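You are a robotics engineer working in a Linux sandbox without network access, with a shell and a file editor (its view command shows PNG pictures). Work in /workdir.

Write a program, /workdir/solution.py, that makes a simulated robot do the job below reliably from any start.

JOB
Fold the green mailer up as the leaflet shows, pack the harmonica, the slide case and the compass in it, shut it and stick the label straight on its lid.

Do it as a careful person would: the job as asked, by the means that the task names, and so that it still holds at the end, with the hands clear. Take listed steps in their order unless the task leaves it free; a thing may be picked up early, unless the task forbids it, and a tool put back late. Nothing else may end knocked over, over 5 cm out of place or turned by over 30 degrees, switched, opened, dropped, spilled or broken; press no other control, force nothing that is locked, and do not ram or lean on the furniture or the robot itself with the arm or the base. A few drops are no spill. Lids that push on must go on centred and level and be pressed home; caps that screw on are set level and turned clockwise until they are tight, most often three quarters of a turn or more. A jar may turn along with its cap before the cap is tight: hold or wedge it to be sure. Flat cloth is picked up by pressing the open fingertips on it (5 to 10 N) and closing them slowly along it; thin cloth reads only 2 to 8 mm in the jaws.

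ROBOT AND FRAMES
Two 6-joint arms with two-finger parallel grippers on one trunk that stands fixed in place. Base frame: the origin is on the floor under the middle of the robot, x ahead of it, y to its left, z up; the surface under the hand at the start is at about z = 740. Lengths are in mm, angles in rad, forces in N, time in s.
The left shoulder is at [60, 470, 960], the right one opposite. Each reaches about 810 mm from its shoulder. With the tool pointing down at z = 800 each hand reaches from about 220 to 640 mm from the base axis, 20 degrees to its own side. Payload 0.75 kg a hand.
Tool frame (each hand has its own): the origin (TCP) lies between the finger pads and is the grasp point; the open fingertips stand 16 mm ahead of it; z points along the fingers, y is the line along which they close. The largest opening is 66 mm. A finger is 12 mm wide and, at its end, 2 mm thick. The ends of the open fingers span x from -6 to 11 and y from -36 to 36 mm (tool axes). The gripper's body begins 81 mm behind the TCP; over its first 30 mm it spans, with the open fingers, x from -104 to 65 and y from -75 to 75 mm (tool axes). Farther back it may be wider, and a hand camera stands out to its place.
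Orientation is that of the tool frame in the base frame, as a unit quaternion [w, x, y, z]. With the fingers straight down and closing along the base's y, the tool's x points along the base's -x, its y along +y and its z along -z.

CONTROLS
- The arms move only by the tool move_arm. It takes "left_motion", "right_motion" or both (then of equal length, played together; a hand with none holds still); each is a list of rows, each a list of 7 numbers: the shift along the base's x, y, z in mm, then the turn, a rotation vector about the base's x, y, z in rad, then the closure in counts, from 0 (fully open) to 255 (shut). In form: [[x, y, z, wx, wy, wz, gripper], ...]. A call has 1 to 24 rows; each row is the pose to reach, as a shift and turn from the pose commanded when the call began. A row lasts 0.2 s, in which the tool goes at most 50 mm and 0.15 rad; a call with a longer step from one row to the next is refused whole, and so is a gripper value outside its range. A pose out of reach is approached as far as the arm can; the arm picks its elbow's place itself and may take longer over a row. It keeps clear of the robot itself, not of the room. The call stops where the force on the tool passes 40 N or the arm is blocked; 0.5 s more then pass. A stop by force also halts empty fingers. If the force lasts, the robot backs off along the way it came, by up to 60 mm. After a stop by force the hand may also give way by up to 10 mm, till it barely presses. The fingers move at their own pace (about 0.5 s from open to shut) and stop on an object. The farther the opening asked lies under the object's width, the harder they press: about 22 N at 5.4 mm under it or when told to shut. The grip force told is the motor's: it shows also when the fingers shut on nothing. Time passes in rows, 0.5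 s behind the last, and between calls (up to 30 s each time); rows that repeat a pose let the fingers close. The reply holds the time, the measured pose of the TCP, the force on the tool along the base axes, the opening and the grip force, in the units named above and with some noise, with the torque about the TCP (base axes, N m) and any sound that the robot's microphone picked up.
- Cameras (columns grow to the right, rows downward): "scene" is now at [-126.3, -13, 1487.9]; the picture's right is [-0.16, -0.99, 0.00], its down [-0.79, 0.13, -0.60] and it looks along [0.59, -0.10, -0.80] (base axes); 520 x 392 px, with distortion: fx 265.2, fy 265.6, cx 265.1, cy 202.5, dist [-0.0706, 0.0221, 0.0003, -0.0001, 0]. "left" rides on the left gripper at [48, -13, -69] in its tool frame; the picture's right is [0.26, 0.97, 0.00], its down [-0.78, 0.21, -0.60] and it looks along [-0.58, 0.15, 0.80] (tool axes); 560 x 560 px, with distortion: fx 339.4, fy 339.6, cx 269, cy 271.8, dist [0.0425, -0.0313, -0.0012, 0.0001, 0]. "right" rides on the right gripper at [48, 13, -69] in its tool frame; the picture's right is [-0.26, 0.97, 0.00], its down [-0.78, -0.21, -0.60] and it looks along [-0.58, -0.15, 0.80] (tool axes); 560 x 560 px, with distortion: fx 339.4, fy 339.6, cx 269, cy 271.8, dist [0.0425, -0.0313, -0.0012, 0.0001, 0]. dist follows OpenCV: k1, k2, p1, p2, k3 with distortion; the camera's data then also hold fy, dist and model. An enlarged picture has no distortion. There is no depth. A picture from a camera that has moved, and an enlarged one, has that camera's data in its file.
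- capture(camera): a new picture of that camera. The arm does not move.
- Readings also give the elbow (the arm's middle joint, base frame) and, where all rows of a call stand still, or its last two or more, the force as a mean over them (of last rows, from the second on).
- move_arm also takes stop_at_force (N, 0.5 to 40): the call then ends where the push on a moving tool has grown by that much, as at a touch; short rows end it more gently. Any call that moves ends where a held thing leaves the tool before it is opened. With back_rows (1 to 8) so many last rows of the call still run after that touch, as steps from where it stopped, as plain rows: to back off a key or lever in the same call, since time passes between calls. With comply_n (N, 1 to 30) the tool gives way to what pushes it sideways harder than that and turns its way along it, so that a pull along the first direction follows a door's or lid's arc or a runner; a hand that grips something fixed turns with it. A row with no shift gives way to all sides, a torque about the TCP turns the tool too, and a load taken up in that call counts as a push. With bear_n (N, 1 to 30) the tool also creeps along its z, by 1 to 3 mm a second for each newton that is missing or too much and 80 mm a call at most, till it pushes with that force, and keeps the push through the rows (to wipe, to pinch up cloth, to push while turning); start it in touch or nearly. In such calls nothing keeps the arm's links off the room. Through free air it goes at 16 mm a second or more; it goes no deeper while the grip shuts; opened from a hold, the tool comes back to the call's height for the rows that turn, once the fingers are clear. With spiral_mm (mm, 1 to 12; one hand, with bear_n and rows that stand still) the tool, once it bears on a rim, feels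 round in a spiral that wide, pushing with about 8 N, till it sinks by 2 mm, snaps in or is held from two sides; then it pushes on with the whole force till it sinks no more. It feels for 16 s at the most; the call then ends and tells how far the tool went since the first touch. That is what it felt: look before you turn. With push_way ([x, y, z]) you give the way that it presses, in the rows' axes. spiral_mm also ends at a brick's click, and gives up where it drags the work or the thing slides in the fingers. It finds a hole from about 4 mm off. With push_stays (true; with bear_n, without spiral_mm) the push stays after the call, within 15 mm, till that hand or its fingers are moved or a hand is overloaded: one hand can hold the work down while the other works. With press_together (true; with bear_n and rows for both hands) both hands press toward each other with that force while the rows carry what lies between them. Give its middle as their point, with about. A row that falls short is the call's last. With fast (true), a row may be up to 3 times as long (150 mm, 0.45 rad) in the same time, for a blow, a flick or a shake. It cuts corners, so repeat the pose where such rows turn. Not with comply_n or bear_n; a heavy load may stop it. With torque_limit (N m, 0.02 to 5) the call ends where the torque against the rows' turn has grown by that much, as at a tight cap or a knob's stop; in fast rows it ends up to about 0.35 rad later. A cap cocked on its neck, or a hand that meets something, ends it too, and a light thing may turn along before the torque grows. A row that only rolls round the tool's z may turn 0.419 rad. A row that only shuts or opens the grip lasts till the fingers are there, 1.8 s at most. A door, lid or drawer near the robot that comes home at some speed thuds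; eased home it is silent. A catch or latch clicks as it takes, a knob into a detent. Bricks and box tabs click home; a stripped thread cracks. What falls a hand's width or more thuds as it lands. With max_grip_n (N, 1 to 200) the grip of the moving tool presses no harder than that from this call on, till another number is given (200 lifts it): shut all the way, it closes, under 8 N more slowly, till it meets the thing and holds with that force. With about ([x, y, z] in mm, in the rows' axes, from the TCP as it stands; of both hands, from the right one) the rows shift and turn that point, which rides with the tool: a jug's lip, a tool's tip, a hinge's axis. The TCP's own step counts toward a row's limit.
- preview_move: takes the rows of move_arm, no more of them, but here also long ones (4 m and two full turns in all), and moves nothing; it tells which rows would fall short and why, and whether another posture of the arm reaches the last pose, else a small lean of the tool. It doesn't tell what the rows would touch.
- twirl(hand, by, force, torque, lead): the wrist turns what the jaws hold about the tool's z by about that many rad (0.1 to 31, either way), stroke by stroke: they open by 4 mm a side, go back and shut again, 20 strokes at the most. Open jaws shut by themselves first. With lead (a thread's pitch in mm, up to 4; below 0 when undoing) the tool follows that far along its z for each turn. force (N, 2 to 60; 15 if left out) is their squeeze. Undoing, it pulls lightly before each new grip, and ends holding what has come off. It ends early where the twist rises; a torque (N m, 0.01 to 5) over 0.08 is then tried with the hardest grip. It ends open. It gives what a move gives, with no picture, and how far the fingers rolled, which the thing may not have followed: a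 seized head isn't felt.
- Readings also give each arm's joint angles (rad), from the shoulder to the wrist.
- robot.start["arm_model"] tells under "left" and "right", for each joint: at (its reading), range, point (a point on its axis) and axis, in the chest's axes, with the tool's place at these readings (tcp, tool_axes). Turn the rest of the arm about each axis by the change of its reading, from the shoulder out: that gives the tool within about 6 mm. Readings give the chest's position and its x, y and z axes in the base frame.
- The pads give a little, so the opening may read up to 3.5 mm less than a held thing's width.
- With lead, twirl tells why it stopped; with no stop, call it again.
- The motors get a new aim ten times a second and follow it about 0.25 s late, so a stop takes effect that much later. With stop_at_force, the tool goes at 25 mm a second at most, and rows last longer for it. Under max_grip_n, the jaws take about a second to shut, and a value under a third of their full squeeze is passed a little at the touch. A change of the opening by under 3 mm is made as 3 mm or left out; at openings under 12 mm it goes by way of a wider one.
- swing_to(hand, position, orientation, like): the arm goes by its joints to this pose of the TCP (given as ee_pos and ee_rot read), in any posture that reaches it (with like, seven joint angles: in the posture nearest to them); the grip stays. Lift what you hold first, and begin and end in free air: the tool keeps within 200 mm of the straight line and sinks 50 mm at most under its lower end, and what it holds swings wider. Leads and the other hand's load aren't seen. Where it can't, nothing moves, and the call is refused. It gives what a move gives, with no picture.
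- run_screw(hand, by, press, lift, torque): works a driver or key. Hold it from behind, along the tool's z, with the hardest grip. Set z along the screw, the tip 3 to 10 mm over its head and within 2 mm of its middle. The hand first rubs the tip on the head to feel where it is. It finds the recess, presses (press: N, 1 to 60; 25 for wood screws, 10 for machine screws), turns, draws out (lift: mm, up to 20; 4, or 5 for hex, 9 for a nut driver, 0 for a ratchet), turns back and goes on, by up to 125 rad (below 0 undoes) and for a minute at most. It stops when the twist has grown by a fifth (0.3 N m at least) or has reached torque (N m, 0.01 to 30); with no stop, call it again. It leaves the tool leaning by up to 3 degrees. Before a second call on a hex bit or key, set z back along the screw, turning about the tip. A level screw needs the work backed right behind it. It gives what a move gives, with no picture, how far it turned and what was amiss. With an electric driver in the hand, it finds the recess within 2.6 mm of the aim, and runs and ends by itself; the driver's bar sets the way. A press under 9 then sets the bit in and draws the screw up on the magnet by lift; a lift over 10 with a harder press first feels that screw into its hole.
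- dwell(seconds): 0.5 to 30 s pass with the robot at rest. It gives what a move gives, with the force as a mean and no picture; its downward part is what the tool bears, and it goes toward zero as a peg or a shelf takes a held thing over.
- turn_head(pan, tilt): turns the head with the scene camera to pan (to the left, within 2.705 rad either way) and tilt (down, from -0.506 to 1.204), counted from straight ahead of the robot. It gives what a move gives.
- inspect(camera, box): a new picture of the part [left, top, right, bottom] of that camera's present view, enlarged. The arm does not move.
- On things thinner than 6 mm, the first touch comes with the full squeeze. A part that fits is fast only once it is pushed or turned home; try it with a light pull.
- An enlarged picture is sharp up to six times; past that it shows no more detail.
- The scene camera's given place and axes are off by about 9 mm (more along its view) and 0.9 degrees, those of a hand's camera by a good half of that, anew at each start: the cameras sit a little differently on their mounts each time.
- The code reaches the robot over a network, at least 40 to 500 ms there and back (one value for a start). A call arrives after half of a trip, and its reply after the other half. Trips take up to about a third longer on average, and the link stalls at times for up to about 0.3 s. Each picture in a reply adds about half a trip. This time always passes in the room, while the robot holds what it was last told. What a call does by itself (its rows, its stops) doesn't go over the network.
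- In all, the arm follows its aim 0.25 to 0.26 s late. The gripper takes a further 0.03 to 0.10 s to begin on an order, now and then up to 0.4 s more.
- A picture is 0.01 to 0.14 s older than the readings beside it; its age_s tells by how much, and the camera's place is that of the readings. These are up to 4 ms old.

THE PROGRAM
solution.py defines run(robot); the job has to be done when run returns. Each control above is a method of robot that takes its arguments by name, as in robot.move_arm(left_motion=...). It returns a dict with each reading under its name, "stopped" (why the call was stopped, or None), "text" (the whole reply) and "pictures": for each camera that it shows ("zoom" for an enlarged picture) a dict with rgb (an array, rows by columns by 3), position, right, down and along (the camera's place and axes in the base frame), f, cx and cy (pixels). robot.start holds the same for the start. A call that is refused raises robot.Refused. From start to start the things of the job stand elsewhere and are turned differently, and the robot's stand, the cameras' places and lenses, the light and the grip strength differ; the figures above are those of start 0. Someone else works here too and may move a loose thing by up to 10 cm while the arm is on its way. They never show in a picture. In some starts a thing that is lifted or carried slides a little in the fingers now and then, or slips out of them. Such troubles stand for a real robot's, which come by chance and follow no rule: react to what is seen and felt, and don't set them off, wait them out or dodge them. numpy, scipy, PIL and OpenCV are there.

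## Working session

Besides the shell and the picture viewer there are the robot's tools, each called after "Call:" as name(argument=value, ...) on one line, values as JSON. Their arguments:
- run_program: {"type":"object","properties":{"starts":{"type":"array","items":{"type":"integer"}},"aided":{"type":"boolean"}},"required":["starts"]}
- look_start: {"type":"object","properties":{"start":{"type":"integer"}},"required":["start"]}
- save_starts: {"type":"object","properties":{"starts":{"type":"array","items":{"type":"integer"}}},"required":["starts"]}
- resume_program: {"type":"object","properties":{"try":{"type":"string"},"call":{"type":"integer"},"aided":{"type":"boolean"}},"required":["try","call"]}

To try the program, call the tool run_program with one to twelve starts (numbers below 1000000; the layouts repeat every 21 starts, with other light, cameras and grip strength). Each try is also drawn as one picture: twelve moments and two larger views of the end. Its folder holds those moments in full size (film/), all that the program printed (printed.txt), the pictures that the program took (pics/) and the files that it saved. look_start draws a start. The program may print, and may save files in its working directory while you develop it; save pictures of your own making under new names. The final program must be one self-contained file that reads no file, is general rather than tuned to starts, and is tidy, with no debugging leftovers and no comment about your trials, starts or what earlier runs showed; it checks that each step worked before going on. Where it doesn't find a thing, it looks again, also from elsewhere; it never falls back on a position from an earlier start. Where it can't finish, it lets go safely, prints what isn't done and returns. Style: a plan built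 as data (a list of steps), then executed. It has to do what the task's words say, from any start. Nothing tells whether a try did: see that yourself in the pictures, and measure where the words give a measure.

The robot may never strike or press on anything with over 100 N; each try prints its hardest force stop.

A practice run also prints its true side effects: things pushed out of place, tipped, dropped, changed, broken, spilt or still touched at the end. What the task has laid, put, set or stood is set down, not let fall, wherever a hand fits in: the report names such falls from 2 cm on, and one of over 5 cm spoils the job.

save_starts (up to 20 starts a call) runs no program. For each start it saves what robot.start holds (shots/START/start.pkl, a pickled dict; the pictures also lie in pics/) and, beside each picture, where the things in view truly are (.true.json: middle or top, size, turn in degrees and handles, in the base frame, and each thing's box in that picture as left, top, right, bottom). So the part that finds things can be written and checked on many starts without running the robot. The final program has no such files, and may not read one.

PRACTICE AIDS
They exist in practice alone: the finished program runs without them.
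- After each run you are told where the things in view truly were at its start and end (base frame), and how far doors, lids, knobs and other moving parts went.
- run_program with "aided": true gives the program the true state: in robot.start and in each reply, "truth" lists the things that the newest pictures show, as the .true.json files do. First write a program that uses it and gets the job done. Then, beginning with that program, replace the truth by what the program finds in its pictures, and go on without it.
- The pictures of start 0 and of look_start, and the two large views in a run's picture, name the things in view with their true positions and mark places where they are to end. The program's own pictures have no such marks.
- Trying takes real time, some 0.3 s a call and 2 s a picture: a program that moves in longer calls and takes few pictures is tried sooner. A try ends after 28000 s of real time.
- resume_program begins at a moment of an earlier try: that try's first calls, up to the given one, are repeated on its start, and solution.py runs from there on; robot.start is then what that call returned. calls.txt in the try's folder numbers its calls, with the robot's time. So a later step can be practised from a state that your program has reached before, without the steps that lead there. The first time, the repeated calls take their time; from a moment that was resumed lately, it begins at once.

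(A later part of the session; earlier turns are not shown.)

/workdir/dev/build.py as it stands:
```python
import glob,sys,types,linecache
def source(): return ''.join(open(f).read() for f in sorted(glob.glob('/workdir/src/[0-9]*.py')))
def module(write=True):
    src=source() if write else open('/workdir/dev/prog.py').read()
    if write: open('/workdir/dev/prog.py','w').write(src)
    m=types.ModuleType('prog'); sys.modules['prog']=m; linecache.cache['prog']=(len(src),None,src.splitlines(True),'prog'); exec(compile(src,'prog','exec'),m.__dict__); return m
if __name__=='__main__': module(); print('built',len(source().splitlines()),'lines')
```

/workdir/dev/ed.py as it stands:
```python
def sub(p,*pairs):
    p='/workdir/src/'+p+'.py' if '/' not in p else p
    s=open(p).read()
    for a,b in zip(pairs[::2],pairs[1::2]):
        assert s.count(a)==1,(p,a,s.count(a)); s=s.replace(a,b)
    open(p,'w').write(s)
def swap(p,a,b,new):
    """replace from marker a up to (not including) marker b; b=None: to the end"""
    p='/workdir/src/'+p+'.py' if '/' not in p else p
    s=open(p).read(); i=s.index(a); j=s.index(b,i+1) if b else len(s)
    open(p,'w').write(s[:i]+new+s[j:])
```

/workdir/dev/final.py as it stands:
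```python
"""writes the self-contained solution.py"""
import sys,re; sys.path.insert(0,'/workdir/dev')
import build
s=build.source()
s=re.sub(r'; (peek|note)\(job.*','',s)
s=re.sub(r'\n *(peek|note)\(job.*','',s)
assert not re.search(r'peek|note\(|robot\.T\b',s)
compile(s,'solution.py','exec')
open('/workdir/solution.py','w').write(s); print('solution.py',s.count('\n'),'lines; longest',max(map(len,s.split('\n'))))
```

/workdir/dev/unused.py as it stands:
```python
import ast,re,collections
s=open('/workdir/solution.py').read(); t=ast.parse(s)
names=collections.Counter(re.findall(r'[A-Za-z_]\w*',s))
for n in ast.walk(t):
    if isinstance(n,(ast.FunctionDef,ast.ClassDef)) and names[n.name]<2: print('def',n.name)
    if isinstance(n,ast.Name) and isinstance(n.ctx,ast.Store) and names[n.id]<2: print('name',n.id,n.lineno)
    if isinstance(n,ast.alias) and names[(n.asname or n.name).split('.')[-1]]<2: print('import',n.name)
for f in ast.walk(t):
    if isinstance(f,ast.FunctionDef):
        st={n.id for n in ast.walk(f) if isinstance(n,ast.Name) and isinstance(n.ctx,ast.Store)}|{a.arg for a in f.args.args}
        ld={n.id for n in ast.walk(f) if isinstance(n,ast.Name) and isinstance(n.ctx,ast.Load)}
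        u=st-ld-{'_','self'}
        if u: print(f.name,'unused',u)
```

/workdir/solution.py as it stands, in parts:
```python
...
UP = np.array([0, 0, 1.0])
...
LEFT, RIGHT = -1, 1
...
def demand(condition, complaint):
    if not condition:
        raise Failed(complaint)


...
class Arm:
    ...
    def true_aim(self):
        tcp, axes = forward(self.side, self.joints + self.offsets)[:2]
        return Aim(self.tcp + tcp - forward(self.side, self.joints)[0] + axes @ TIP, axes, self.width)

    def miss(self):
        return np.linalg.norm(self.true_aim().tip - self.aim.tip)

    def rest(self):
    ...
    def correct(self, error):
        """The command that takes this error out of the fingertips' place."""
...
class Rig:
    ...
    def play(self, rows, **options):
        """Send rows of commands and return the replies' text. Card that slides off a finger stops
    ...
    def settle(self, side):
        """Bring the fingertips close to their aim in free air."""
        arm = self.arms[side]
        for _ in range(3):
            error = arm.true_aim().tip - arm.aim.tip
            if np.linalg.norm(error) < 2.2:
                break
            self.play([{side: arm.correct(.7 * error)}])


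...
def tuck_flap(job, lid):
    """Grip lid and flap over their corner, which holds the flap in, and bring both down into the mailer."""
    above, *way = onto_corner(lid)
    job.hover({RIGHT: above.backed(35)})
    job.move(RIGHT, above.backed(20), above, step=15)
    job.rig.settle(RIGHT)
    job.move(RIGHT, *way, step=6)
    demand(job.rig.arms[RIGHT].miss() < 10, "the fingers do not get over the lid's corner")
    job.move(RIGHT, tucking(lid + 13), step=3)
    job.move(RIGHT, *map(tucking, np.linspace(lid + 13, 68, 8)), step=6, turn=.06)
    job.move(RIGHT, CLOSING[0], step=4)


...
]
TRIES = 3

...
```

```bash
cd /workdir && cat src/65_walls.py src/70_sides.py src/75_packing.py
```

```text
# ---------------------------------------------------------------- steps: front wall, back wall, ears

class Flat(namedtuple("Flat", "hinge outward length axes")):
    """A panel that lies on the table, and the open hand whose outer finger works at its cut edge."""

    def at(self, angle, beyond=0, off=-1, press=0, lift=0, width=OPEN):
        cos, sin = cos_sin(angle)
        along, normal = cos * self.outward + sin * UP, cos * UP - sin * self.outward
        point = [*self.hinge, CARD / 2 + 6 * abs(self.axes[2, 0])] + (self.length + beyond) * along + off * normal
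        return by_finger(point, self.axes, width, self.outward, lift * normal - press * along)


def pry(job, side, flat, top, press, down, seconds):
    """Stand a finger on the table, press it against the cut edge and take the edge up along its arc."""
    beside = flat.at(0, 8)
    job.travel(side, beside.shifted(70 * UP))
    job.move(side, beside.shifted(50 * UP), beside.shifted(6 * UP))
    job.move(side, beside, beside.pushing(-down * UP), step=2.5)
    job.move(side, flat.at(0, 6, press=down / 2, lift=-down), flat.at(0, press=press, lift=-down), step=2.5)
    job.move(side, *[flat.at(a, press=np.interp(a, (0, 40), (press, 8.5)), lift=1) for a in np.linspace(0, top, 9)],
             step=4)
    job.rig.wait(seconds)
    job.move(side, flat.at(.7 * top, press=4), flat.at(.5 * top, 4), flat.at(.4 * top, 14), step=10)


FRONT_WALL = Flat((20, -56.5), -DEEP, 58.8, rot_x(12) @ leaning(0, 0, 180))
FRONT_HOLD = on_card(-10, 19, leaning(32, 38, -150))
HANDLE = "right back ear"
BACK_EAR = Flat((95, 82), ACROSS, 53, sideways(10))
BACK_HOLD = on_card(0, 20, leaning(-78, 28, -170))
FLOOR_HOLD = on_card(34, -2, leaning(-70, 18, -158))


def behind_front(angle, force=0):
    """The outer finger behind the front wall, with its tip well past the wall's edge."""
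    beyond, off, press, width = (np.interp(angle, (0, 12, 30, 60, 90, 120), values) for values in (
        (-1, -2, -5, -7, -8, -8), (-1, -9, -9, -6, -2, -2), (1.7, 1.7, 1.2, .6, 0, 0), (66, 66, 66, 60, 40, 20)))
    return FRONT_WALL.at(angle, beyond, off, force * press, force, width)


def nipping(tilt, down=0, width=61):
    """The inner fingertip on the floor beside the front crease, the outer one at the wall's cut edge."""
    return by_finger(np.array([45, -53, 4.0]), rot_x(-tilt) @ leaning(0, 0, 180), width, DEEP, -down * UP)


def front_work():
    return [(RIGHT, [nipping(10), nipping(32)]), (LEFT, [FRONT_HOLD]),
            (RIGHT, [behind_front(9).shifted(-12 * DEEP), behind_front(90), behind_front(140)])]


def square_blank(job):
    make_room(job, *front_work())


def nip_front(job):
    """Squeeze the wall's edge against a finger that presses on the floor, and roll the hand about that finger."""
    start = nipping(-2.5, 0, OPEN)
    job.hover({RIGHT: start.shifted(70 * UP)})
    job.move(RIGHT, start.shifted(45 * UP), start.shifted(6 * UP))
    job.confirm()
    job.rig.settle(RIGHT)
    job.move(RIGHT, start, start.pushing(-19 * UP), step=2.5)
    job.move(RIGHT, nipping(-2.5, 19, 63).opened(50), hold=4, max_grip_n=11)
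    job.move(RIGHT, *[nipping(*stage).opened(50) for stage in ((8, 19), (20, 17), (32, 15))], turn=.06)
    job.rig.wait(12)
    job.move(RIGHT, nipping(17, 8).opened(50), turn=.06)
    job.move(RIGHT, nipping(17, 8).opened(OPEN), hold=1, max_grip_n=200)
    way_out = nipping(10).shifted(-8 * DEEP + 5 * UP), nipping(0).shifted(-15 * DEEP + 70 * UP)
    job.move(RIGHT, *[aim.opened(OPEN) for aim in way_out], step=12)


def raise_front(job):
    make_room(job, *front_work())
    for _ in range(2):
        if job.state["front"] < 9:
            nip_front(job)
            job.state["front"] = 15
            job.park()
            job.look("front")
    demand(job.state["front"] >= 9, "the front wall did not come up")
    press_on(job, {LEFT: FRONT_HOLD}, 21)
    start = job.state["front"]
    job.travel(RIGHT, behind_front(start).shifted(50 * UP - 12 * DEEP))
    job.move(RIGHT, behind_front(start).shifted(-12 * DEEP), step=12)
    job.move(RIGHT, *[behind_front(a, 4) for a in np.linspace(start, 140, 14)], step=6)
    job.rig.wait(20)
    job.move(RIGHT, *[behind_front(a) for a in np.linspace(130, 68, 5)], step=10)
    job.move(RIGHT, job.here(RIGHT).shifted(60 * UP))
    job.state["front"] = 80
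    lift_off(job, LEFT)
    job.park()
    job.look("front")
    demand(job.state["front"] > 70, "the front wall does not stand")


def round_ear(wall, ear=None, out=11, off=0, width=0, lift=0, down=0):
    """The jaws round the back wall's right ear, with the lower fingertip out mm from its crease.
    As the wall rises, the hand lays the ear flat and swings up, clear of the table."""
    slant, swing = (np.interp(wall, (0, 20, 45, 60, 85, 146), angles)
                    for angles in ((43, 38, 26, 16, 0, -9), (0, 0, 8, 17, 34, 34)))
    ear = slant if ear is None else ear
    point = on_panel({"back": wall, HANDLE: ear}, HANDLE, 95 + out, 98, off)
    frames = fold_frames({"back": wall, HANDLE: max(ear, slant - width / 5)})
    axes = rot_x(-max(0, wall - 125) / 2) @ frames[HANDLE][0] @ tool_axes([*np.negative(cos_sin(swing)), 0], UP)
    return Aim(np.maximum(point, (0, 0, 5)) + axes[:, 1] * width / 2, axes, width,
               lift * frames["back"][0][:, 2] - down * UP)


def back_work():
    return [(RIGHT, [BACK_EAR.at(0, 8)]), (LEFT, [BACK_HOLD]),
            (RIGHT, [round_ear(0, 30, 70, -22, OPEN).shifted(80 * UP), *map(round_ear, (0, 45, 85, 146))])]


def raise_back(job):
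    """The lid hangs on the back wall's edge, so the wall is folded by a pinch on its ear."""
    make_room(job, *back_work())
    wall = job.state["back"]
    if wall > 72:
        return
    press_on(job, {LEFT: BACK_HOLD}, 18)
    for press, down in ((9, 4.5), (11, 7), (13, 10)):
        if max(wall, job.state[HANDLE]) < 15:
            pry(job, RIGHT, BACK_EAR, 60, press, down, 6)
            job.move(RIGHT, BACK_EAR.at(26, 35).shifted(70 * UP))
            job.look(HANDLE)
    ear = job.state[HANDLE]
    demand(max(wall, ear) >= 15, "the back ear did not come up")
    beside = round_ear(wall, ear, 70, -22, OPEN)
    job.travel(RIGHT, beside.shifted(80 * UP + 15 * ACROSS), wrist_bend(job, RIGHT, back_work()[-1][1]))
    job.move(RIGHT, beside.shifted(25 * UP + 15 * ACROSS), beside, step=20)
    job.rig.settle(RIGHT)
    job.move(RIGHT, round_ear(wall, ear, 22, -7, OPEN), round_ear(wall, None, 13, -3, 24), step=6)
    job.move(RIGHT, round_ear(wall), hold=4, max_grip_n=22); peek(job, 'pinched')
    demand(1 < job.rig.arms[RIGHT].width < 7, "the back ear is not between the fingers")
    job.move(RIGHT, *[round_ear(a, lift=np.interp(a, (0, 15, 85), (0, 5, 2))) for a in np.linspace(wall, 85, 12)],
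             step=6, turn=.06)
    job.move(RIGHT, round_ear(85, down=8))
    job.state.update({"back": 82, HANDLE: 0}); peek(job, '85')
    lift_off(job, LEFT, approach=70 * UP)
    job.park(LEFT)
    job.move(RIGHT, *[round_ear(a, down=np.interp(a, (120, 146), (8, 11))) for a in np.linspace(85, 146, 8)],
             step=6, turn=.06); peek(job, '146')
    job.rig.wait(20)
    job.move(RIGHT, *[round_ear(a, down=5) for a in np.linspace(140, 88, 5)], round_ear(85), step=6, turn=.06)
    job.move(RIGHT, round_ear(85).opened(30), hold=1, max_grip_n=200)
    job.move(RIGHT, job.here(RIGHT).backed(80))
    job.park()
    job.look("back", HANDLE, lid=3)
    demand(job.state["back"] > 70, "the back wall does not stand")


class Tab(namedtuple("Tab", "name y tilt azimuths force")):
    """An ear or a wing. The shut fingers push it round at y, and swing between two azimuths."""

    def behind(self, state, angle, out=36, off=-4, push=0):
        name = part(RIGHT, self.name)
        rot, shift = fold_frames({**state, name: angle})[name]
        return Aim(rot @ [PANELS[name].hinge[0] + out, self.y, CARD / 2 + off] + shift,
                   leaning(np.interp(angle, (-10, 152), self.azimuths), self.tilt, 0), 0,
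                   push * self.force * (rot[:, 2] - .5 * (angle < 60) * rot[:, 0]))

    def approach(self, state, angle):
        clear = self.behind(state, angle - 10, 45, -14)
        return [clear.shifted(35 * ACROSS + 95 * UP), clear.shifted(16 * ACROSS + 45 * UP), clear]

    def retreat(self, state):
        clear = self.behind(state, 75, off=-14)
        easing = [self.behind(state, a) for a in np.linspace(OVERFOLD, 85, 4)]
        return [*easing, clear, clear.shifted(40 * ACROSS + 70 * UP)]


EARS = [Tab("back ear", 80, 55, (16, -17), 0), Tab("front ear", -80, 45, (-14, 5), 0)]
WINGS = [Tab("wing", 160, 55, (16, -16), 3)]
OVERFOLD = 152


def fold_tabs(job, side, tabs, hold, force, approach):
    """Fold a side's ears or its wing so far that they spring back to a right angle."""
    names = [part(side, tab.name) for tab in tabs]
    if min(job.state[name] for name in names) > 80:
        return
    make_room(job, (-side, [hold]), *[(side, tab.approach(job.state, 0) + tab.retreat(job.state)) for tab in tabs])
    press_on(job, {-side: hold}, force, approach)
    for tab in tabs:
        start = job.state[part(side, tab.name)]
        if start > 80:
            continue
        way_in, way_out = tab.approach(job.state, start), tab.retreat(job.state)
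        job.travel(side, way_in[0], wrist_bend(job, side, way_in + way_out))
        job.move(side, *way_in)
        job.move(side, *[tab.behind(job.state, a, push=1) for a in np.linspace(start, OVERFOLD, 11)], step=9)
        job.rig.wait(16)
        job.move(side, *way_out, step=14)
        job.state[part(side, tab.name)] = 90
    lift_off(job, -side, approach=approach)
    job.park()
    job.look(*names)
    demand(min(job.state[name] for name in names) > 78, "the card springs back too far")


def fold_ears(job, side):
    fold_tabs(job, side, EARS, FLOOR_HOLD, 15, 110 * UP)


def fold_wing(job, side):
    fold_tabs(job, side, WINGS, FLOOR_BRACE, 22, UNDER_LID)


# ---------------------------------------------------------------- steps: the side walls

SIDE_WALL = Flat((159.6, 0), ACROSS, 61, sideways(10))


def on_end(y, z, width=OPEN, down=0, roll=0):
    """The flanks of the open fingers on the top edges of the ears, or on the finished side wall.
    The rear fingertip is at (y, z); a roll lifts the other one."""
    return by_finger(np.array([76, y, z]), leaning(-7, 68, roll), width, DEEP, -down * UP)


def inner_wall_back(folds, depth, off=-2):
    """The point depth mm from the inner wall's crease, and the way to push there. The folds are
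    those of the outer wall, the rim and the inner wall."""
    cos, sin = cos_sin(np.cumsum([*folds, 90]))
    ways = np.array([cos, np.zeros(4), sin])
    return ways @ [58, 6.8, depth, off] + [98.2, 0, CARD / 2], ways[:, -1]


def lifting(point, way, lean, force=0, width=OPEN):
    """The outer fingertip at a point, pushing that way."""
    return by_finger(np.array(point), sideways(lean), width, ACROSS, force * way)


def rolling(point, way, lean, force, width):
    """The inner fingertip at a point, pushing that way."""
    return by_finger(point - 3 * DEEP, rot_x(12) @ sideways(lean, True), width, -ACROSS, force * way)


def astride(z, lean, width, force=(0, 0, 0), x=100):
    """The jaws round the side wall, with the outer fingertip on its outside."""
    return by_finger(np.array([x, -3, z]), rot_x(12) @ sideways(lean, True), width, ACROSS, force)


UNDER_EDGE = [lifting((232, 0, 4), UP, 18), lifting((211, 0, 4), UP, 20), lifting((208, 0, 22), UP, 27, 1)]
STANDING_UP = [lifting(*inner_wall_back(folds, depth), lean, force) for folds, depth, lean, force in (
    ((25, 5, 22), 46, 35, 2), ((45, 8, 22), 37, 40, 2), ((70, 8, 20), 18, 48, 2), ((88, 8, 18), 7, 52, 3))]


def raise_side(job, side):
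    """Pry the side's edge off the table, get a finger under it and stand the outer wall up."""
    outer, roll = part(side, "outer"), part(side, "roll")
    if job.state[outer] > 35:
        return
    fold_ears(job, side)
    make_room(job, (-side, [FLOOR_HOLD]), (side, [SIDE_WALL.at(0, 8), *UNDER_EDGE, *STANDING_UP]), *side_work(side))
    press_on(job, {-side: FLOOR_HOLD}, 20, 110 * UP)
    job.travel(side, SIDE_WALL.at(15, 25).shifted(50 * UP))
    for top, press, down in ((40, 9, 5), (44, 12, 8), (48, 14, 11)):
        if job.state[outer] + job.state[roll] < 8:
            pry(job, side, SIDE_WALL, top, press, down, 3)
            job.move(side, SIDE_WALL.at(15, 25).shifted(30 * UP))
            job.look(roll)
    demand(job.state[outer] + job.state[roll] >= 8, "the side wall's edge did not come up")
    job.move(side, UNDER_EDGE[0].shifted(8 * UP), step=12)
    job.move(side, *UNDER_EDGE, step=5)
    job.move(side, *STANDING_UP, step=7); peek(job, '90')
    job.rig.wait(12)
    job.move(side, STANDING_UP[2], lifting(*inner_wall_back((48, 5, 15), 25, -8), 45), step=8)
    job.move(side, job.here(side).backed(40).shifted(40 * UP))
    job.state[outer] = 50
    lift_off(job, -side, approach=110 * UP)
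    job.park()
    job.look(outer, roll)
    demand(job.state[outer] > 35, "the side wall springs back too far")


def draw_walls_in(job, side):
    """Stroke the ears together till the walls are nearly upright, and draw the back wall home."""
    for _ in range(2):
        job.move(side, on_end(37, 68), on_end(37, 65, OPEN, 8), on_end(26, 60, 46, 8), step=1.5); peek(job, 'stroke')
        job.move(side, on_end(26, 62, 46), on_end(26, 76, 46), on_end(37, 76), step=5)
    job.state.update(front=84, back=80)
    job.look()
    job.move(side, on_end(42, 76, roll=7), on_end(42, 68, roll=7), step=5)
    job.move(side, on_end(42, 64, OPEN, 7, 7), on_end(30, 60, OPEN, 7, 7), step=1.5); peek(job, 'back')
    job.move(side, on_end(31, 60, OPEN, 8, 2), turn=.015)


def stand_walls(job, side):
    """Hold the front and back walls upright, with both fingers on the level part of their ears' edges.
    Past upright the walls are in the way of the side's rim, so the fingers spread them again a little."""
    job.hover({side: on_end(37, 120)})
    job.move(side, on_end(37, 110), on_end(37, 76), step=20)
    if job.locked(-side):
        job.move(side, on_end(33, 66, 62), on_end(33, 60, 62, 8), step=2)
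    else:
        draw_walls_in(job, side)
    job.move(side, on_end(32, 60, 56, 12, -1.7), turn=.015, hold=2); peek(job, 'home')
    job.state.update(front=89, back=89)
    roll = -1.6
    for width, force in ((60, 16), (63.5, 17.5)):
        job.move(side, on_end(4 + width / 2, 60, width, force, roll), hold=2)
        job.look(front=3, back=3)
        front, back = job.state["front"], job.state["back"]
        if front < 90.2 and back < 89.8:
            break
        roll += np.clip((front - back - 2) / 3, -1, 1)
    demand(front > 85.5 and back > 83.5, "the front and back walls do not stand upright")


def rolling_at(folds, lean, width, force=6, depth=20, off=-2):
    return rolling(*inner_wall_back(folds, depth, off), lean, force, width)


def first_roll(outer, roll):
    """The inner finger comes down outside of the standing side and pushes it over, so near the
    rim that the rim's crease yields before the inner wall's does."""
    return [rolling_at((outer, roll / 2, roll / 2), 14, 40, 0, 46, -22), rolling_at((85, 8, 12), 18, OPEN, 2),
            rolling_at((90, 14, 15), 18, OPEN), rolling_at((90, 50, 17), 20, OPEN), rolling_at((90, 85, 22), 18, 56)]


def over_top(outer, lean, width, height=52, force=(0, 0, 0)):
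    """The jaws round the top of a side that is rolled over, with the outer fingertip on the outer wall."""
    axes = sideways(lean) if lean > 30 else rot_x(12) @ sideways(lean, True)
    return by_finger(on_panel({"right outer": outer}, "right outer", 98.2 + height, 0, -3), axes, width, ACROSS, force)


def up_to_upright(outer, lean, width, height):
    way = [over_top(angle, lean, width, height) for angle in np.linspace(outer, 90, 4)]
    return [way[0].shifted(12 * ACROSS + 2 * UP), *way]


def bear_on_rim(job, side):
    """Press the rim of a side that is rolled over down flat, so that its crease yields."""
    way = up_to_upright(job.state[part(side, "outer")], 58, 24, 53)
    job.travel(side, way[0].backed(50))
    job.move(side, *way, step=8); peek(job, 'stood')
    job.move(side, over_top(90, 58, 13, 57, (-4, 0, 0)), over_top(90, 58, 10, 54, (-4, 0, -10)),
             over_top(90, 58, 10, 51, (-6, 0, -29)), step=3); peek(job, 'borne')
    job.rig.wait(10)
    job.move(side, over_top(90, 58, 10, 54), *way[::-1], way[0].backed(60), step=8)


PINCHING = [astride(16, 12, 43, x=101), astride(13, 5, 32, x=101), astride(14, 5, 24)]


def side_work(side):
    return [(-side, [on_end(30, 60, 56)]), (side, [*first_roll(50, 18), *PINCHING, astride(16, -14, 10)])]


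def squeeze_side(job, side):
    """Shut the jaws on both walls. The tabs ride up on the floor, so the hand helps a weak grip by rising."""
    said = job.move(side, PINCHING[2], step=2)
    for z, lean, out in ((16, 5, 0), (18, 8, 3), (20, 11, 6)):
        if job.rig.arms[side].width > 11:
            said += job.move(side, astride(z, lean, 12, out * ACROSS).opened(0), step=2, hold=5, max_grip_n=200); peek(job, 'shut')
    return said


def pinch_side(job, side):
    """Pinch the inner wall to the outer one and rock the hand till both tabs click home; count the clicks."""
    said = job.move(side, *PINCHING[:2], step=4, turn=.05); peek(job, '32')
    demand(job.rig.arms[side].miss() < 13, "the inner wall does not go down")
    for down in (10, 15, 19):
        said += squeeze_side(job, side)
        for lean in (5, -2, -8, -14):
            if said.count("click") < 2:
                said += job.move(side, astride(16, lean, 10, -down * UP).opened(0), hold=1, turn=.03); peek(job, str(lean))
        said += job.move(side, astride(16, 0, 10).opened(0), turn=.05)
        if said.count("click") >= 2:
            break
    said += job.move(side, astride(16, 0, 10).opened(34), hold=2)
    job.move(side, job.here(side).backed(85), step=15)
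    return said.count("click")


def lock_side(job, side):
    """While the other hand holds the mailer and its walls, roll the inner wall in and lock it."""
    outer, roll, was_up = part(side, "outer"), part(side, "roll"), job.locked(side)
    make_room(job, *side_work(side))
    if job.locked(-side):
        press_on(job, {-side: on_end(20, 65, 36)}, 12, 50 * UP)
    else:
        stand_walls(job, -side)
        peek(job, 'on ears')
    if was_up or job.state[roll] > 70:
        if not was_up:
            bear_on_rim(job, side)
        way = [*up_to_upright(job.state[outer], 18, OPEN, 54), over_top(90, 18, 50, 51), over_top(90, 18, 34, 47)]
    else:
        way = first_roll(job.state[outer], job.state[roll])
    job.travel(side, way[0].shifted(40 * UP))
    job.move(side, *way[:-2], step=8); peek(job, 'up')
    job.state[outer] = 85
    job.confirm()
    job.move(side, way[-2], step=4); peek(job, '50')
    job.move(side, way[-1], step=4); peek(job, 'level')
    job.state.update({outer: 90, roll: 180})
    clicks = pinch_side(job, side)
    lift_off(job, -side, approach=60 * UP)
    job.park()
    job.look(outer, **{part(-side, ear.name): 5 for ear in EARS})
    demand(job.locked(side) and (was_up or clicks), "the side wall's tabs did not take")
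    job.state.update({"front": 89.5, "back": 89.5, outer: 90, roll: 180, **{part(side, e.name): 90 for e in EARS}})

# ---------------------------------------------------------------- step: pack an item

Place = namedtuple("Place", "tip picked laid turns play")  # play: how far it can slide in the fingers and stay held
ALONG, CROSSWISE = leaning(0, 0, 0), rot_x(10) @ sideways(0, True)
PLACES = {
    "harmonica": Place((0, 33, 16), ALONG, rot_x(30) @ ALONG, (0, 180), (45, 12)),
    "slide case": Place((-32, -16, 10), CROSSWISE, CROSSWISE, range(0, 360, 90), (8, 25)),
    "compass": Place((35, -16, 10), CROSSWISE, CROSSWISE, range(0, 360, 30), (8, 15)),
}
OVER_MAILER = Aim(np.array([0, -25, 130.0]), rot_x(15) @ sideways(0, True), OPEN)
GRASP_HEIGHT, GENTLE_GRIP = 6.0, 13
CLOSE_FIT, EXPECTED_FIT = .42, .22  # how well a hand camera's view has to fit: anywhere, and where the item should be


def best_grasp(job, name, block):
    """The grasp in the item's own frame that leaves the joints and the fingers the most room."""
    others = cKDTree(np.vstack([card_points(job.pose, job.state),
                                *[thing.points() for n, thing in job.things.items() if n not in (name, "board")]]))

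    def merit(grasp):
        aim = grasp.based(block.pose, RIGHT)
        return min(freedom(RIGHT, [aim, aim.shifted(100 * UP)]), 20 + 2 * hand_room(others, aim))

    return max((Aim(np.array([0, 0, block.base + GRASP_HEIGHT]), rot_z(turn) @ PLACES[name].picked, OPEN)
                for turn in PLACES[name].turns), key=merit)


def seen_at(view, name, place, tolerance):
    seen = find_item(view, name, around(place, max(ITEMS[name].size) / 2 + 25), EXPECTED_FIT)
    return seen if seen and np.linalg.norm(seen.pose[:2] - place[:2]) < tolerance else None


def holds(job, name):
    return abs(job.rig.arms[RIGHT].width - ITEMS[name].size[1]) < 6


def pick(job, name):
    """Take an item, after a last look at it from close by."""
    block = job.locate_item(name)
    grasp = best_grasp(job, name, block)
    job.travel(RIGHT, grasp.shifted(90 * UP), pose=block.pose)
    job.move(RIGHT, grasp.shifted(70 * UP), grasp.shifted(26 * UP), pose=block.pose, step=20)
    seen = seen_at(job.hand_picture(RIGHT), name, block.pose, 12)
    note(job, name, block, seen)
    demand(seen, f"the {name} was moved")
    symmetry = np.radians(PLACES[name].turns[1])
    turned = 0 if ITEMS[name].round else (seen.pose[2] - block.pose[2] + symmetry / 2) % symmetry - symmetry / 2
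    pose = np.r_[seen.pose[:2], block.pose[2] + turned]
    job.move(RIGHT, grasp.shifted(18 * UP), grasp, pose=pose, step=6)
    job.move(RIGHT, grasp.opened(0), pose=pose, hold=3, max_grip_n=GENTLE_GRIP)
    demand(holds(job, name), f"the {name} is not between the fingers")
    del job.things[name]
    job.load[RIGHT], job.taken_from = [(x, 0, 13, 30) for x in (-30, 0, 30)], job.rig.arms[RIGHT].aim
    job.move(RIGHT, grasp.opened(0).shifted(110 * UP), pose=pose, step=20)


def release(job, opening, way):
    """Open the right hand and take it away, along its fingers."""
    arm = job.rig.arms[RIGHT]
    job.rig.move({RIGHT: [arm.aim.opened(opening)]}, hold=2, max_grip_n=200)
    job.load[RIGHT], job.taken_from = (), None
    job.rig.move({RIGHT: [arm.aim.backed(way)]}, step=20)


def offset_in_hand(job, name):
    """How far the held item has slid from between the fingertips, in the mailer's axes."""
    view, hand = job.hand_picture(RIGHT), job.rig.arms[RIGHT].true_aim()
    rot = PLACES[name].picked @ hand.axes.T
    view = placed(view, rot @ (view["position"] - hand.tip) + (TABLE + GRASP_HEIGHT) * UP, rot @ camera_axes(view))
    fit, x, y, _ = match_item(view, ITEMS[name], around((0, 0), 80), 0, [0], 1, PLACES[name].play)
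    note(job, 'in hand', fit, x, y)
    return np.array([x, y, 0]) * (fit > CLOSE_FIT and np.hypot(x, y) > 5)


def lies_in_mailer(job, name):
    """Whether the item hides the green floor at its place, or is seen elsewhere in the mailer."""
    job.hover({RIGHT: OVER_MAILER})
    job.move(RIGHT, OVER_MAILER)
    view, size = job.hand_picture(RIGHT), ITEMS[name].size
    top = lattice(*[np.linspace(-.4 * s, .4 * s, 15) for s in size[:2]], [size[2]]) + [*PLACES[name].tip[:2], CARD]
    green = map_coordinates(green_and_hidden(view)[0], project(view, to_world(job.pose, top)).T[::-1], order=1)
    note(job, name, 'green', green.mean())
    if green.mean() < .85:
        return True
    seen = find_item(view, name, around(job.pose, 100), CLOSE_FIT)
    return seen and (abs(to_local(job.pose, [*seen.pose[:2], 0])[:2]) < (85, 52)).all()


def pack(job, name):
    if name not in job.things and lies_in_mailer(job, name):
        return
    laid = Aim(np.array(PLACES[name].tip, float), PLACES[name].laid, 0)
    make_room(job, (RIGHT, [laid, laid.backed(125)]), *lid_work())
    pick(job, name)
    job.hover({RIGHT: laid.backed(125)})
    demand(holds(job, name), f"the {name} slipped out")
    laid = laid.shifted(-offset_in_hand(job, name))
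    job.move(RIGHT, laid.backed(90), laid.backed(15), step=15)
    job.rig.settle(RIGHT)
    demand(holds(job, name), f"the {name} slipped out")
    job.move(RIGHT, laid, step=5)
    release(job, ITEMS[name].size[1] + 8, 110)
    job.covered = lattice((-65, 65), (-30, 48), (20,))
    demand(lies_in_mailer(job, name), f"the {name} is not in the mailer")
```

```bash
cd /workdir && python3 - <<'EOF'
import sys; sys.path.insert(0,'dev')
from ed import *
sub('20_arms','''    def miss(self):
        return np.linalg.norm(self.true_aim().tip - self.aim.tip)''','''    def miss(self):
        """From the aim to where the fingertips are."""
        return self.true_aim().tip - self.aim.tip''')
sub('20_arms','''            error = arm.true_aim().tip - arm.aim.tip
            if np.linalg.norm(error) < 2.2:
                break
            self.play([{side: arm.correct(.7 * error)}])''','''            if np.linalg.norm(arm.miss()) < 2.2:
                break
            self.play([{side: arm.correct(.7 * arm.miss())}])''')
sub('70_sides','demand(job.rig.arms[side].miss() < 13,','demand(np.linalg.norm(job.rig.arms[side].miss()) < 13,')
sub('80_lid','demand(job.rig.arms[RIGHT].miss() < 10,','demand(job.rig.arms[RIGHT].miss() @ UP < 8,')
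sub('90_plan','TRIES = 3','TRIES = 4')
EOF
python3 dev/build.py && python3 dev/final.py && python3 dev/unused.py; cp solution.py dev/solution_130.py; grep -n "miss()" solution.py
```

```text
built 2115 lines
solution.py 2108 lines; longest 120
def __call__
473:            if np.linalg.norm(arm.miss()) < 2.2:
475:            self.play([{side: arm.correct(.7 * arm.miss())}])
1689:    demand(np.linalg.norm(job.rig.arms[side].miss()) < 13, "the inner wall does not go down")
1902:    demand(job.rig.arms[RIGHT].miss() @ UP < 8, "the fingers do not get over the lid's corner")
```

Call:
run_program(starts=[121,122,123,124,125,126,127,128,129,130,131,132])

```text
start 121: the program ran to its end; ended at 1282 s after 704 calls; force stops 0; side effects: none; picture: runs/130_start121/film.png
truly, at the start (base frame, mm): green mailer middle [346.0, -84.0, 741.0], turned -55.0 degrees; harmonica middle [626.0, -477.0, 757.0], turned -138.0 degrees; green mailer inside top [350.0, -82.0, 743.0], turned -55.0 degrees; slide case middle [534.0, -333.0, 756.0], turned -137.0 degrees; compass middle [557.0, -424.0, 756.0], turned -161.0 degrees; label middle [403.0, 354.0, 815.0], turned -85.0 degrees; green mailer left back ear middle [348.0, 62.0, 741.0], turned to 0.0 degrees (shut 90.0, open 0.0); green mailer left outer wall middle [274.0, 21.0, 741.0], turned to -0.0 degrees (shut 90.0, open 0.0); green mailer left lid wing middle [425.0, 102.0, 741.0], turned to 0.0 degrees (shut 90.0, open 0.0); green mailer left wall top middle [256.0, 48.0, 741.0], turned to 0.0 degrees (shut 90.0, open 0.0); green mailer left inner wall middle [238.0, 74.0, 741.0], turned to 0.0 degrees (shut 90.0, open 0.0); green mailer back wall middle [417.0, -35.0, 741.0], turned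 to -0.0 degrees (shut 90.0, open 0.0); green mailer lid middle [486.0, 12.0, 741.0], turned to -0.0 degrees (shut 90.0, open 0.0); green mailer left front ear middle [209.0, -33.0, 741.0], turned to -0.0 degrees (shut 90.0, open 0.0); green mailer right front ear middle [345.0, -230.0, 741.0], turned to -0.0 degrees (shut 90.0, open 0.0); green mailer right inner wall middle [455.0, -242.0, 741.0], turned to 0.0 degrees (shut 90.0, open 0.0)
truly, at the end (base frame, mm): green mailer middle [406.0, 20.0, 741.0], turned -85.0 degrees; label middle [410.0, 5.0, 799.0], turned -85.0 degrees; label feeder middle [447.0, 358.0, 777.0], turned -85.0 degrees; green mailer left wall top middle [399.0, 115.0, 800.0], turned to 80.4 degrees (shut 90.0, open 0.0); keepsake board middle [572.0, -411.0, 744.0], turned -141.0 degrees; green mailer left front ear middle [367.0, 112.0, 769.0], turned to 89.5 degrees (shut 90.0, open 0.0); green mailer left outer wall middle [398.0, 118.0, 771.0], turned to 89.6 degrees (shut 90.0, open 0.0); green mailer left inner wall middle [399.0, 111.0, 772.0], turned to 98.8 degrees (shut 90.0, open 0.0); green mailer left lid wing middle [400.0, 105.0, 776.0], turned to 94.0 degrees (shut 90.0, open 0.0); green mailer right wall top middle [414.0, -75.0, 799.0], turned to 93.5 degrees (shut 90.0, open 0.0); green mailer right outer wall middle [414.0, -78.0, 771.0], turned to 89.5 degrees (shut 90.0, open 0.0)
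truly, parts that move: green mailer left back ear turns from 90 (shut) to 0 (open) degrees: 0 at the start, -1.2 to 151.4 on the way, 89.5 at the end; green mailer left outer wall turns from 90 (shut) to 0 (open) degrees: -0 at the start, -0 to 90.4 on the way, 89.6 at the end; green mailer left lid wing turns from 90 (shut) to 0 (open) degrees: 0 at the start, -1.8 to 157.7 on the way, 94 at the end; green mailer left wall top turns from 90 (shut) to 0 (open) degrees: 0 at the start, 0 to 98.9 on the way, 80.4 at the end; green mailer left inner wall turns from 90 (shut) to 0 (open) degrees: 0 at the start, 0 to 106.5 on the way, 98.8 at the end; green mailer back wall turns from 90 (shut) to 0 (open) degrees: -0 at the start, -0 to 138.8 on the way, 90.9 at the end; green mailer lid turns from 90 (shut) to 0 (open) degrees: -0 at the start, -4.3 to 91.5 on the way, 91.5 at the end; green mailer left front ear turns from 90 (shut) to 0 (open) degrees: -0 at the start, -15.8 to 150.5 on the way, 89.5 at the end
The mailer is folded, packed, shut and labelled.

start 122: the program ran to its end; ended at 1122 s after 641 calls; force stops 0; side effects: none; picture: runs/130_start122/film.png
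truly, at the start (base frame, mm): green mailer middle [295.0, -22.0, 741.0], turned -115.0 degrees; harmonica middle [305.0, -449.0, 757.0], turned 168.0 degrees; green mailer inside top [299.0, -24.0, 743.0], turned -115.0 degrees; slide case middle [368.0, -289.0, 756.0], turned 169.0 degrees; compass middle [307.0, -361.0, 756.0], turned 145.0 degrees; label middle [348.0, 353.0, 815.0], turned -55.0 degrees; green mailer left outer wall middle [350.0, 93.0, 741.0], turned to -0.0 degrees (shut 90.0, open 0.0); green mailer left back ear middle [422.0, 50.0, 741.0], turned to 0.0 degrees (shut 90.0, open 0.0); green mailer left wall top middle [363.0, 122.0, 741.0], turned to 0.0 degrees (shut 90.0, open 0.0); green mailer back wall middle [373.0, -59.0, 741.0], turned to -0.0 degrees (shut 90.0, open 0.0); green mailer left front ear middle [270.0, 122.0, 741.0], turned to -0.0 degrees (shut 90.0, open 0.0); green mailer left inner wall middle [377.0, 151.0, 741.0], turned to 0.0 degrees (shut 90.0, open 0.0); green mailer front wall middle [218.0, 14.0, 741.0], turned to 0.0 degrees (shut 90.0, open 0.0); green mailer left lid wing middle [495.0, 3.0, 741.0], turned to 0.0 degrees (shut 90.0, open 0.0); green mailer lid middle [448.0, -95.0, 741.0], turned to -0.0 degrees (shut 90.0, open 0.0); green mailer right outer wall middle [241.0, -138.0, 741.0], turned to -0.0 degrees (shut 90.0, open 0.0)
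truly, at the end (base frame, mm): label middle [406.0, 7.0, 799.0], turned -87.0 degrees; label feeder middle [385.0, 379.0, 777.0], turned -55.0 degrees; keepsake board middle [327.0, -366.0, 744.0], turned 165.0 degrees; green mailer left wall top middle [398.0, 118.0, 800.0], turned to 80.2 degrees (shut 90.0, open 0.0); green mailer left front ear middle [366.0, 116.0, 769.0], turned to 89.5 degrees (shut 90.0, open 0.0); green mailer left outer wall middle [398.0, 121.0, 771.0], turned to 89.6 degrees (shut 90.0, open 0.0); green mailer left inner wall middle [398.0, 114.0, 772.0], turned to 99.0 degrees (shut 90.0, open 0.0); green mailer left lid wing middle [399.0, 108.0, 776.0], turned to 95.5 degrees (shut 90.0, open 0.0); green mailer right wall top middle [408.0, -72.0, 799.0], turned to 93.5 degrees (shut 90.0, open 0.0); green mailer right outer wall middle [408.0, -76.0, 771.0], turned to 89.5 degrees (shut 90.0, open 0.0); green mailer right inner wall middle [408.0, -68.0, 771.0], turned to 85.8 degrees (shut 90.0, open 0.0); green mailer right lid wing middle [408.0, -62.0, 776.0], turned to 94.3 degrees (shut 90.0, open 0.0)
truly, parts that move: green mailer left outer wall turns from 90 (shut) to 0 (open) degrees: -0 at the start, -0 to 90.7 on the way, 89.6 at the end; green mailer left back ear turns from 90 (shut) to 0 (open) degrees: 0 at the start, -1.2 to 155.3 on the way, 89.5 at the end; green mailer left wall top turns from 90 (shut) to 0 (open) degrees: 0 at the start, 0 to 98.2 on the way, 80.2 at the end; green mailer back wall turns from 90 (shut) to 0 (open) degrees: -0 at the start, -0.1 to 138.5 on the way, 90.9 at the end; green mailer left front ear turns from 90 (shut) to 0 (open) degrees: -0 at the start, -17.6 to 152 on the way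, 89.5 at the end; green mailer left inner wall turns from 90 (shut) to 0 (open) degrees: 0 at the start, 0 to 107.1 on the way, 99 at the end; green mailer front wall turns from 90 (shut) to 0 (open) degrees: 0 at the start, 0 to 142.7 on the way, 89.4 at the end; green mailer left lid wing turns from 90 (shut) to 0 (open) degrees: 0 at the start, -2.2 to 160.2 on the way, 95.5 at the end
The mailer is folded, packed, shut and labelled.

start 123: the program ran to its end; ended at 1376 s after 711 calls; force stops 0; side effects: none; picture: runs/130_start123/film.png
truly, at the start (base frame, mm): green mailer middle [341.0, 34.0, 741.0], turned -56.0 degrees; harmonica middle [383.0, -520.0, 757.0], turned 172.0 degrees; green mailer inside top [344.0, 36.0, 743.0], turned -56.0 degrees; slide case middle [436.0, -357.0, 756.0], turned 173.0 degrees; compass middle [380.0, -432.0, 756.0], turned 149.0 degrees; label middle [363.0, 324.0, 815.0], turned -82.0 degrees; keepsake board middle [400.0, -436.0, 744.0], turned 169.0 degrees; green mailer front wall middle [270.0, -14.0, 741.0], turned to 0.0 degrees (shut 90.0, open 0.0); green mailer left front ear middle [204.0, 86.0, 741.0], turned to -0.0 degrees (shut 90.0, open 0.0); green mailer right front ear middle [338.0, -113.0, 741.0], turned to -0.0 degrees (shut 90.0, open 0.0); green mailer left outer wall middle [269.0, 139.0, 741.0], turned to -0.0 degrees (shut 90.0, open 0.0); green mailer back wall middle [412.0, 82.0, 741.0], turned to -0.0 degrees (shut 90.0, open 0.0); green mailer right outer wall middle [412.0, -72.0, 741.0], turned to -0.0 degrees (shut 90.0, open 0.0); green mailer left wall top middle [251.0, 166.0, 741.0], turned to 0.0 degrees (shut 90.0, open 0.0); green mailer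 right wall top middle [430.0, -98.0, 741.0], turned to 0.0 degrees (shut 90.0, open 0.0); green mailer left back ear middle [343.0, 180.0, 741.0], turned to 0.0 degrees (shut 90.0, open 0.0)
truly, at the end (base frame, mm): green mailer middle [403.0, 16.0, 741.0], turned -85.0 degrees; label middle [404.0, 0.0, 799.0], turned -85.0 degrees; label feeder middle [408.0, 330.0, 777.0], turned -82.0 degrees; keepsake board middle [400.0, -436.0, 744.0], turned 169.0 degrees; green mailer left wall top middle [394.0, 111.0, 800.0], turned to 81.2 degrees (shut 90.0, open 0.0); green mailer left front ear middle [362.0, 108.0, 769.0], turned to 89.5 degrees (shut 90.0, open 0.0); green mailer left outer wall middle [393.0, 114.0, 771.0], turned to 89.6 degrees (shut 90.0, open 0.0); green mailer left inner wall middle [394.0, 107.0, 772.0], turned to 98.1 degrees (shut 90.0, open 0.0); green mailer left lid wing middle [395.0, 101.0, 776.0], turned to 96.0 degrees (shut 90.0, open 0.0); green mailer right wall top middle [412.0, -79.0, 799.0], turned to 93.2 degrees (shut 90.0, open 0.0)
truly, parts that move: green mailer front wall turns from 90 (shut) to 0 (open) degrees: 0 at the start, 0 to 141.2 on the way, 89.4 at the end; green mailer left front ear turns from 90 (shut) to 0 (open) degrees: -0 at the start, -13.3 to 150.7 on the way, 89.5 at the end; green mailer right front ear turns from 90 (shut) to 0 (open) degrees: -0 at the start, -13.3 to 147.9 on the way, 89.5 at the end; green mailer left outer wall turns from 90 (shut) to 0 (open) degrees: -0 at the start, -0 to 90.5 on the way, 89.6 at the end; green mailer back wall turns from 90 (shut) to 0 (open) degrees: -0 at the start, -0 to 138.8 on the way, 90.9 at the end; green mailer right outer wall turns from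 90 (shut) to 0 (open) degrees: -0 at the start, -0 to 92.4 on the way, 89.5 at the end; green mailer left wall top turns from 90 (shut) to 0 (open) degrees: 0 at the start, 0 to 98.3 on the way, 81.2 at the end; green mailer right wall top turns from 90 (shut) to 0 (open) degrees: 0 at the start, 0 to 98.1 on the way, 93.2 at the end
Trouble while trying to pack the compass: the compass slipped out
The mailer is folded, packed, shut and labelled.

start 124: the program ran to its end; ended at 1192 s after 655 calls; force stops 0; side effects: none; picture: runs/130_start124/film.png
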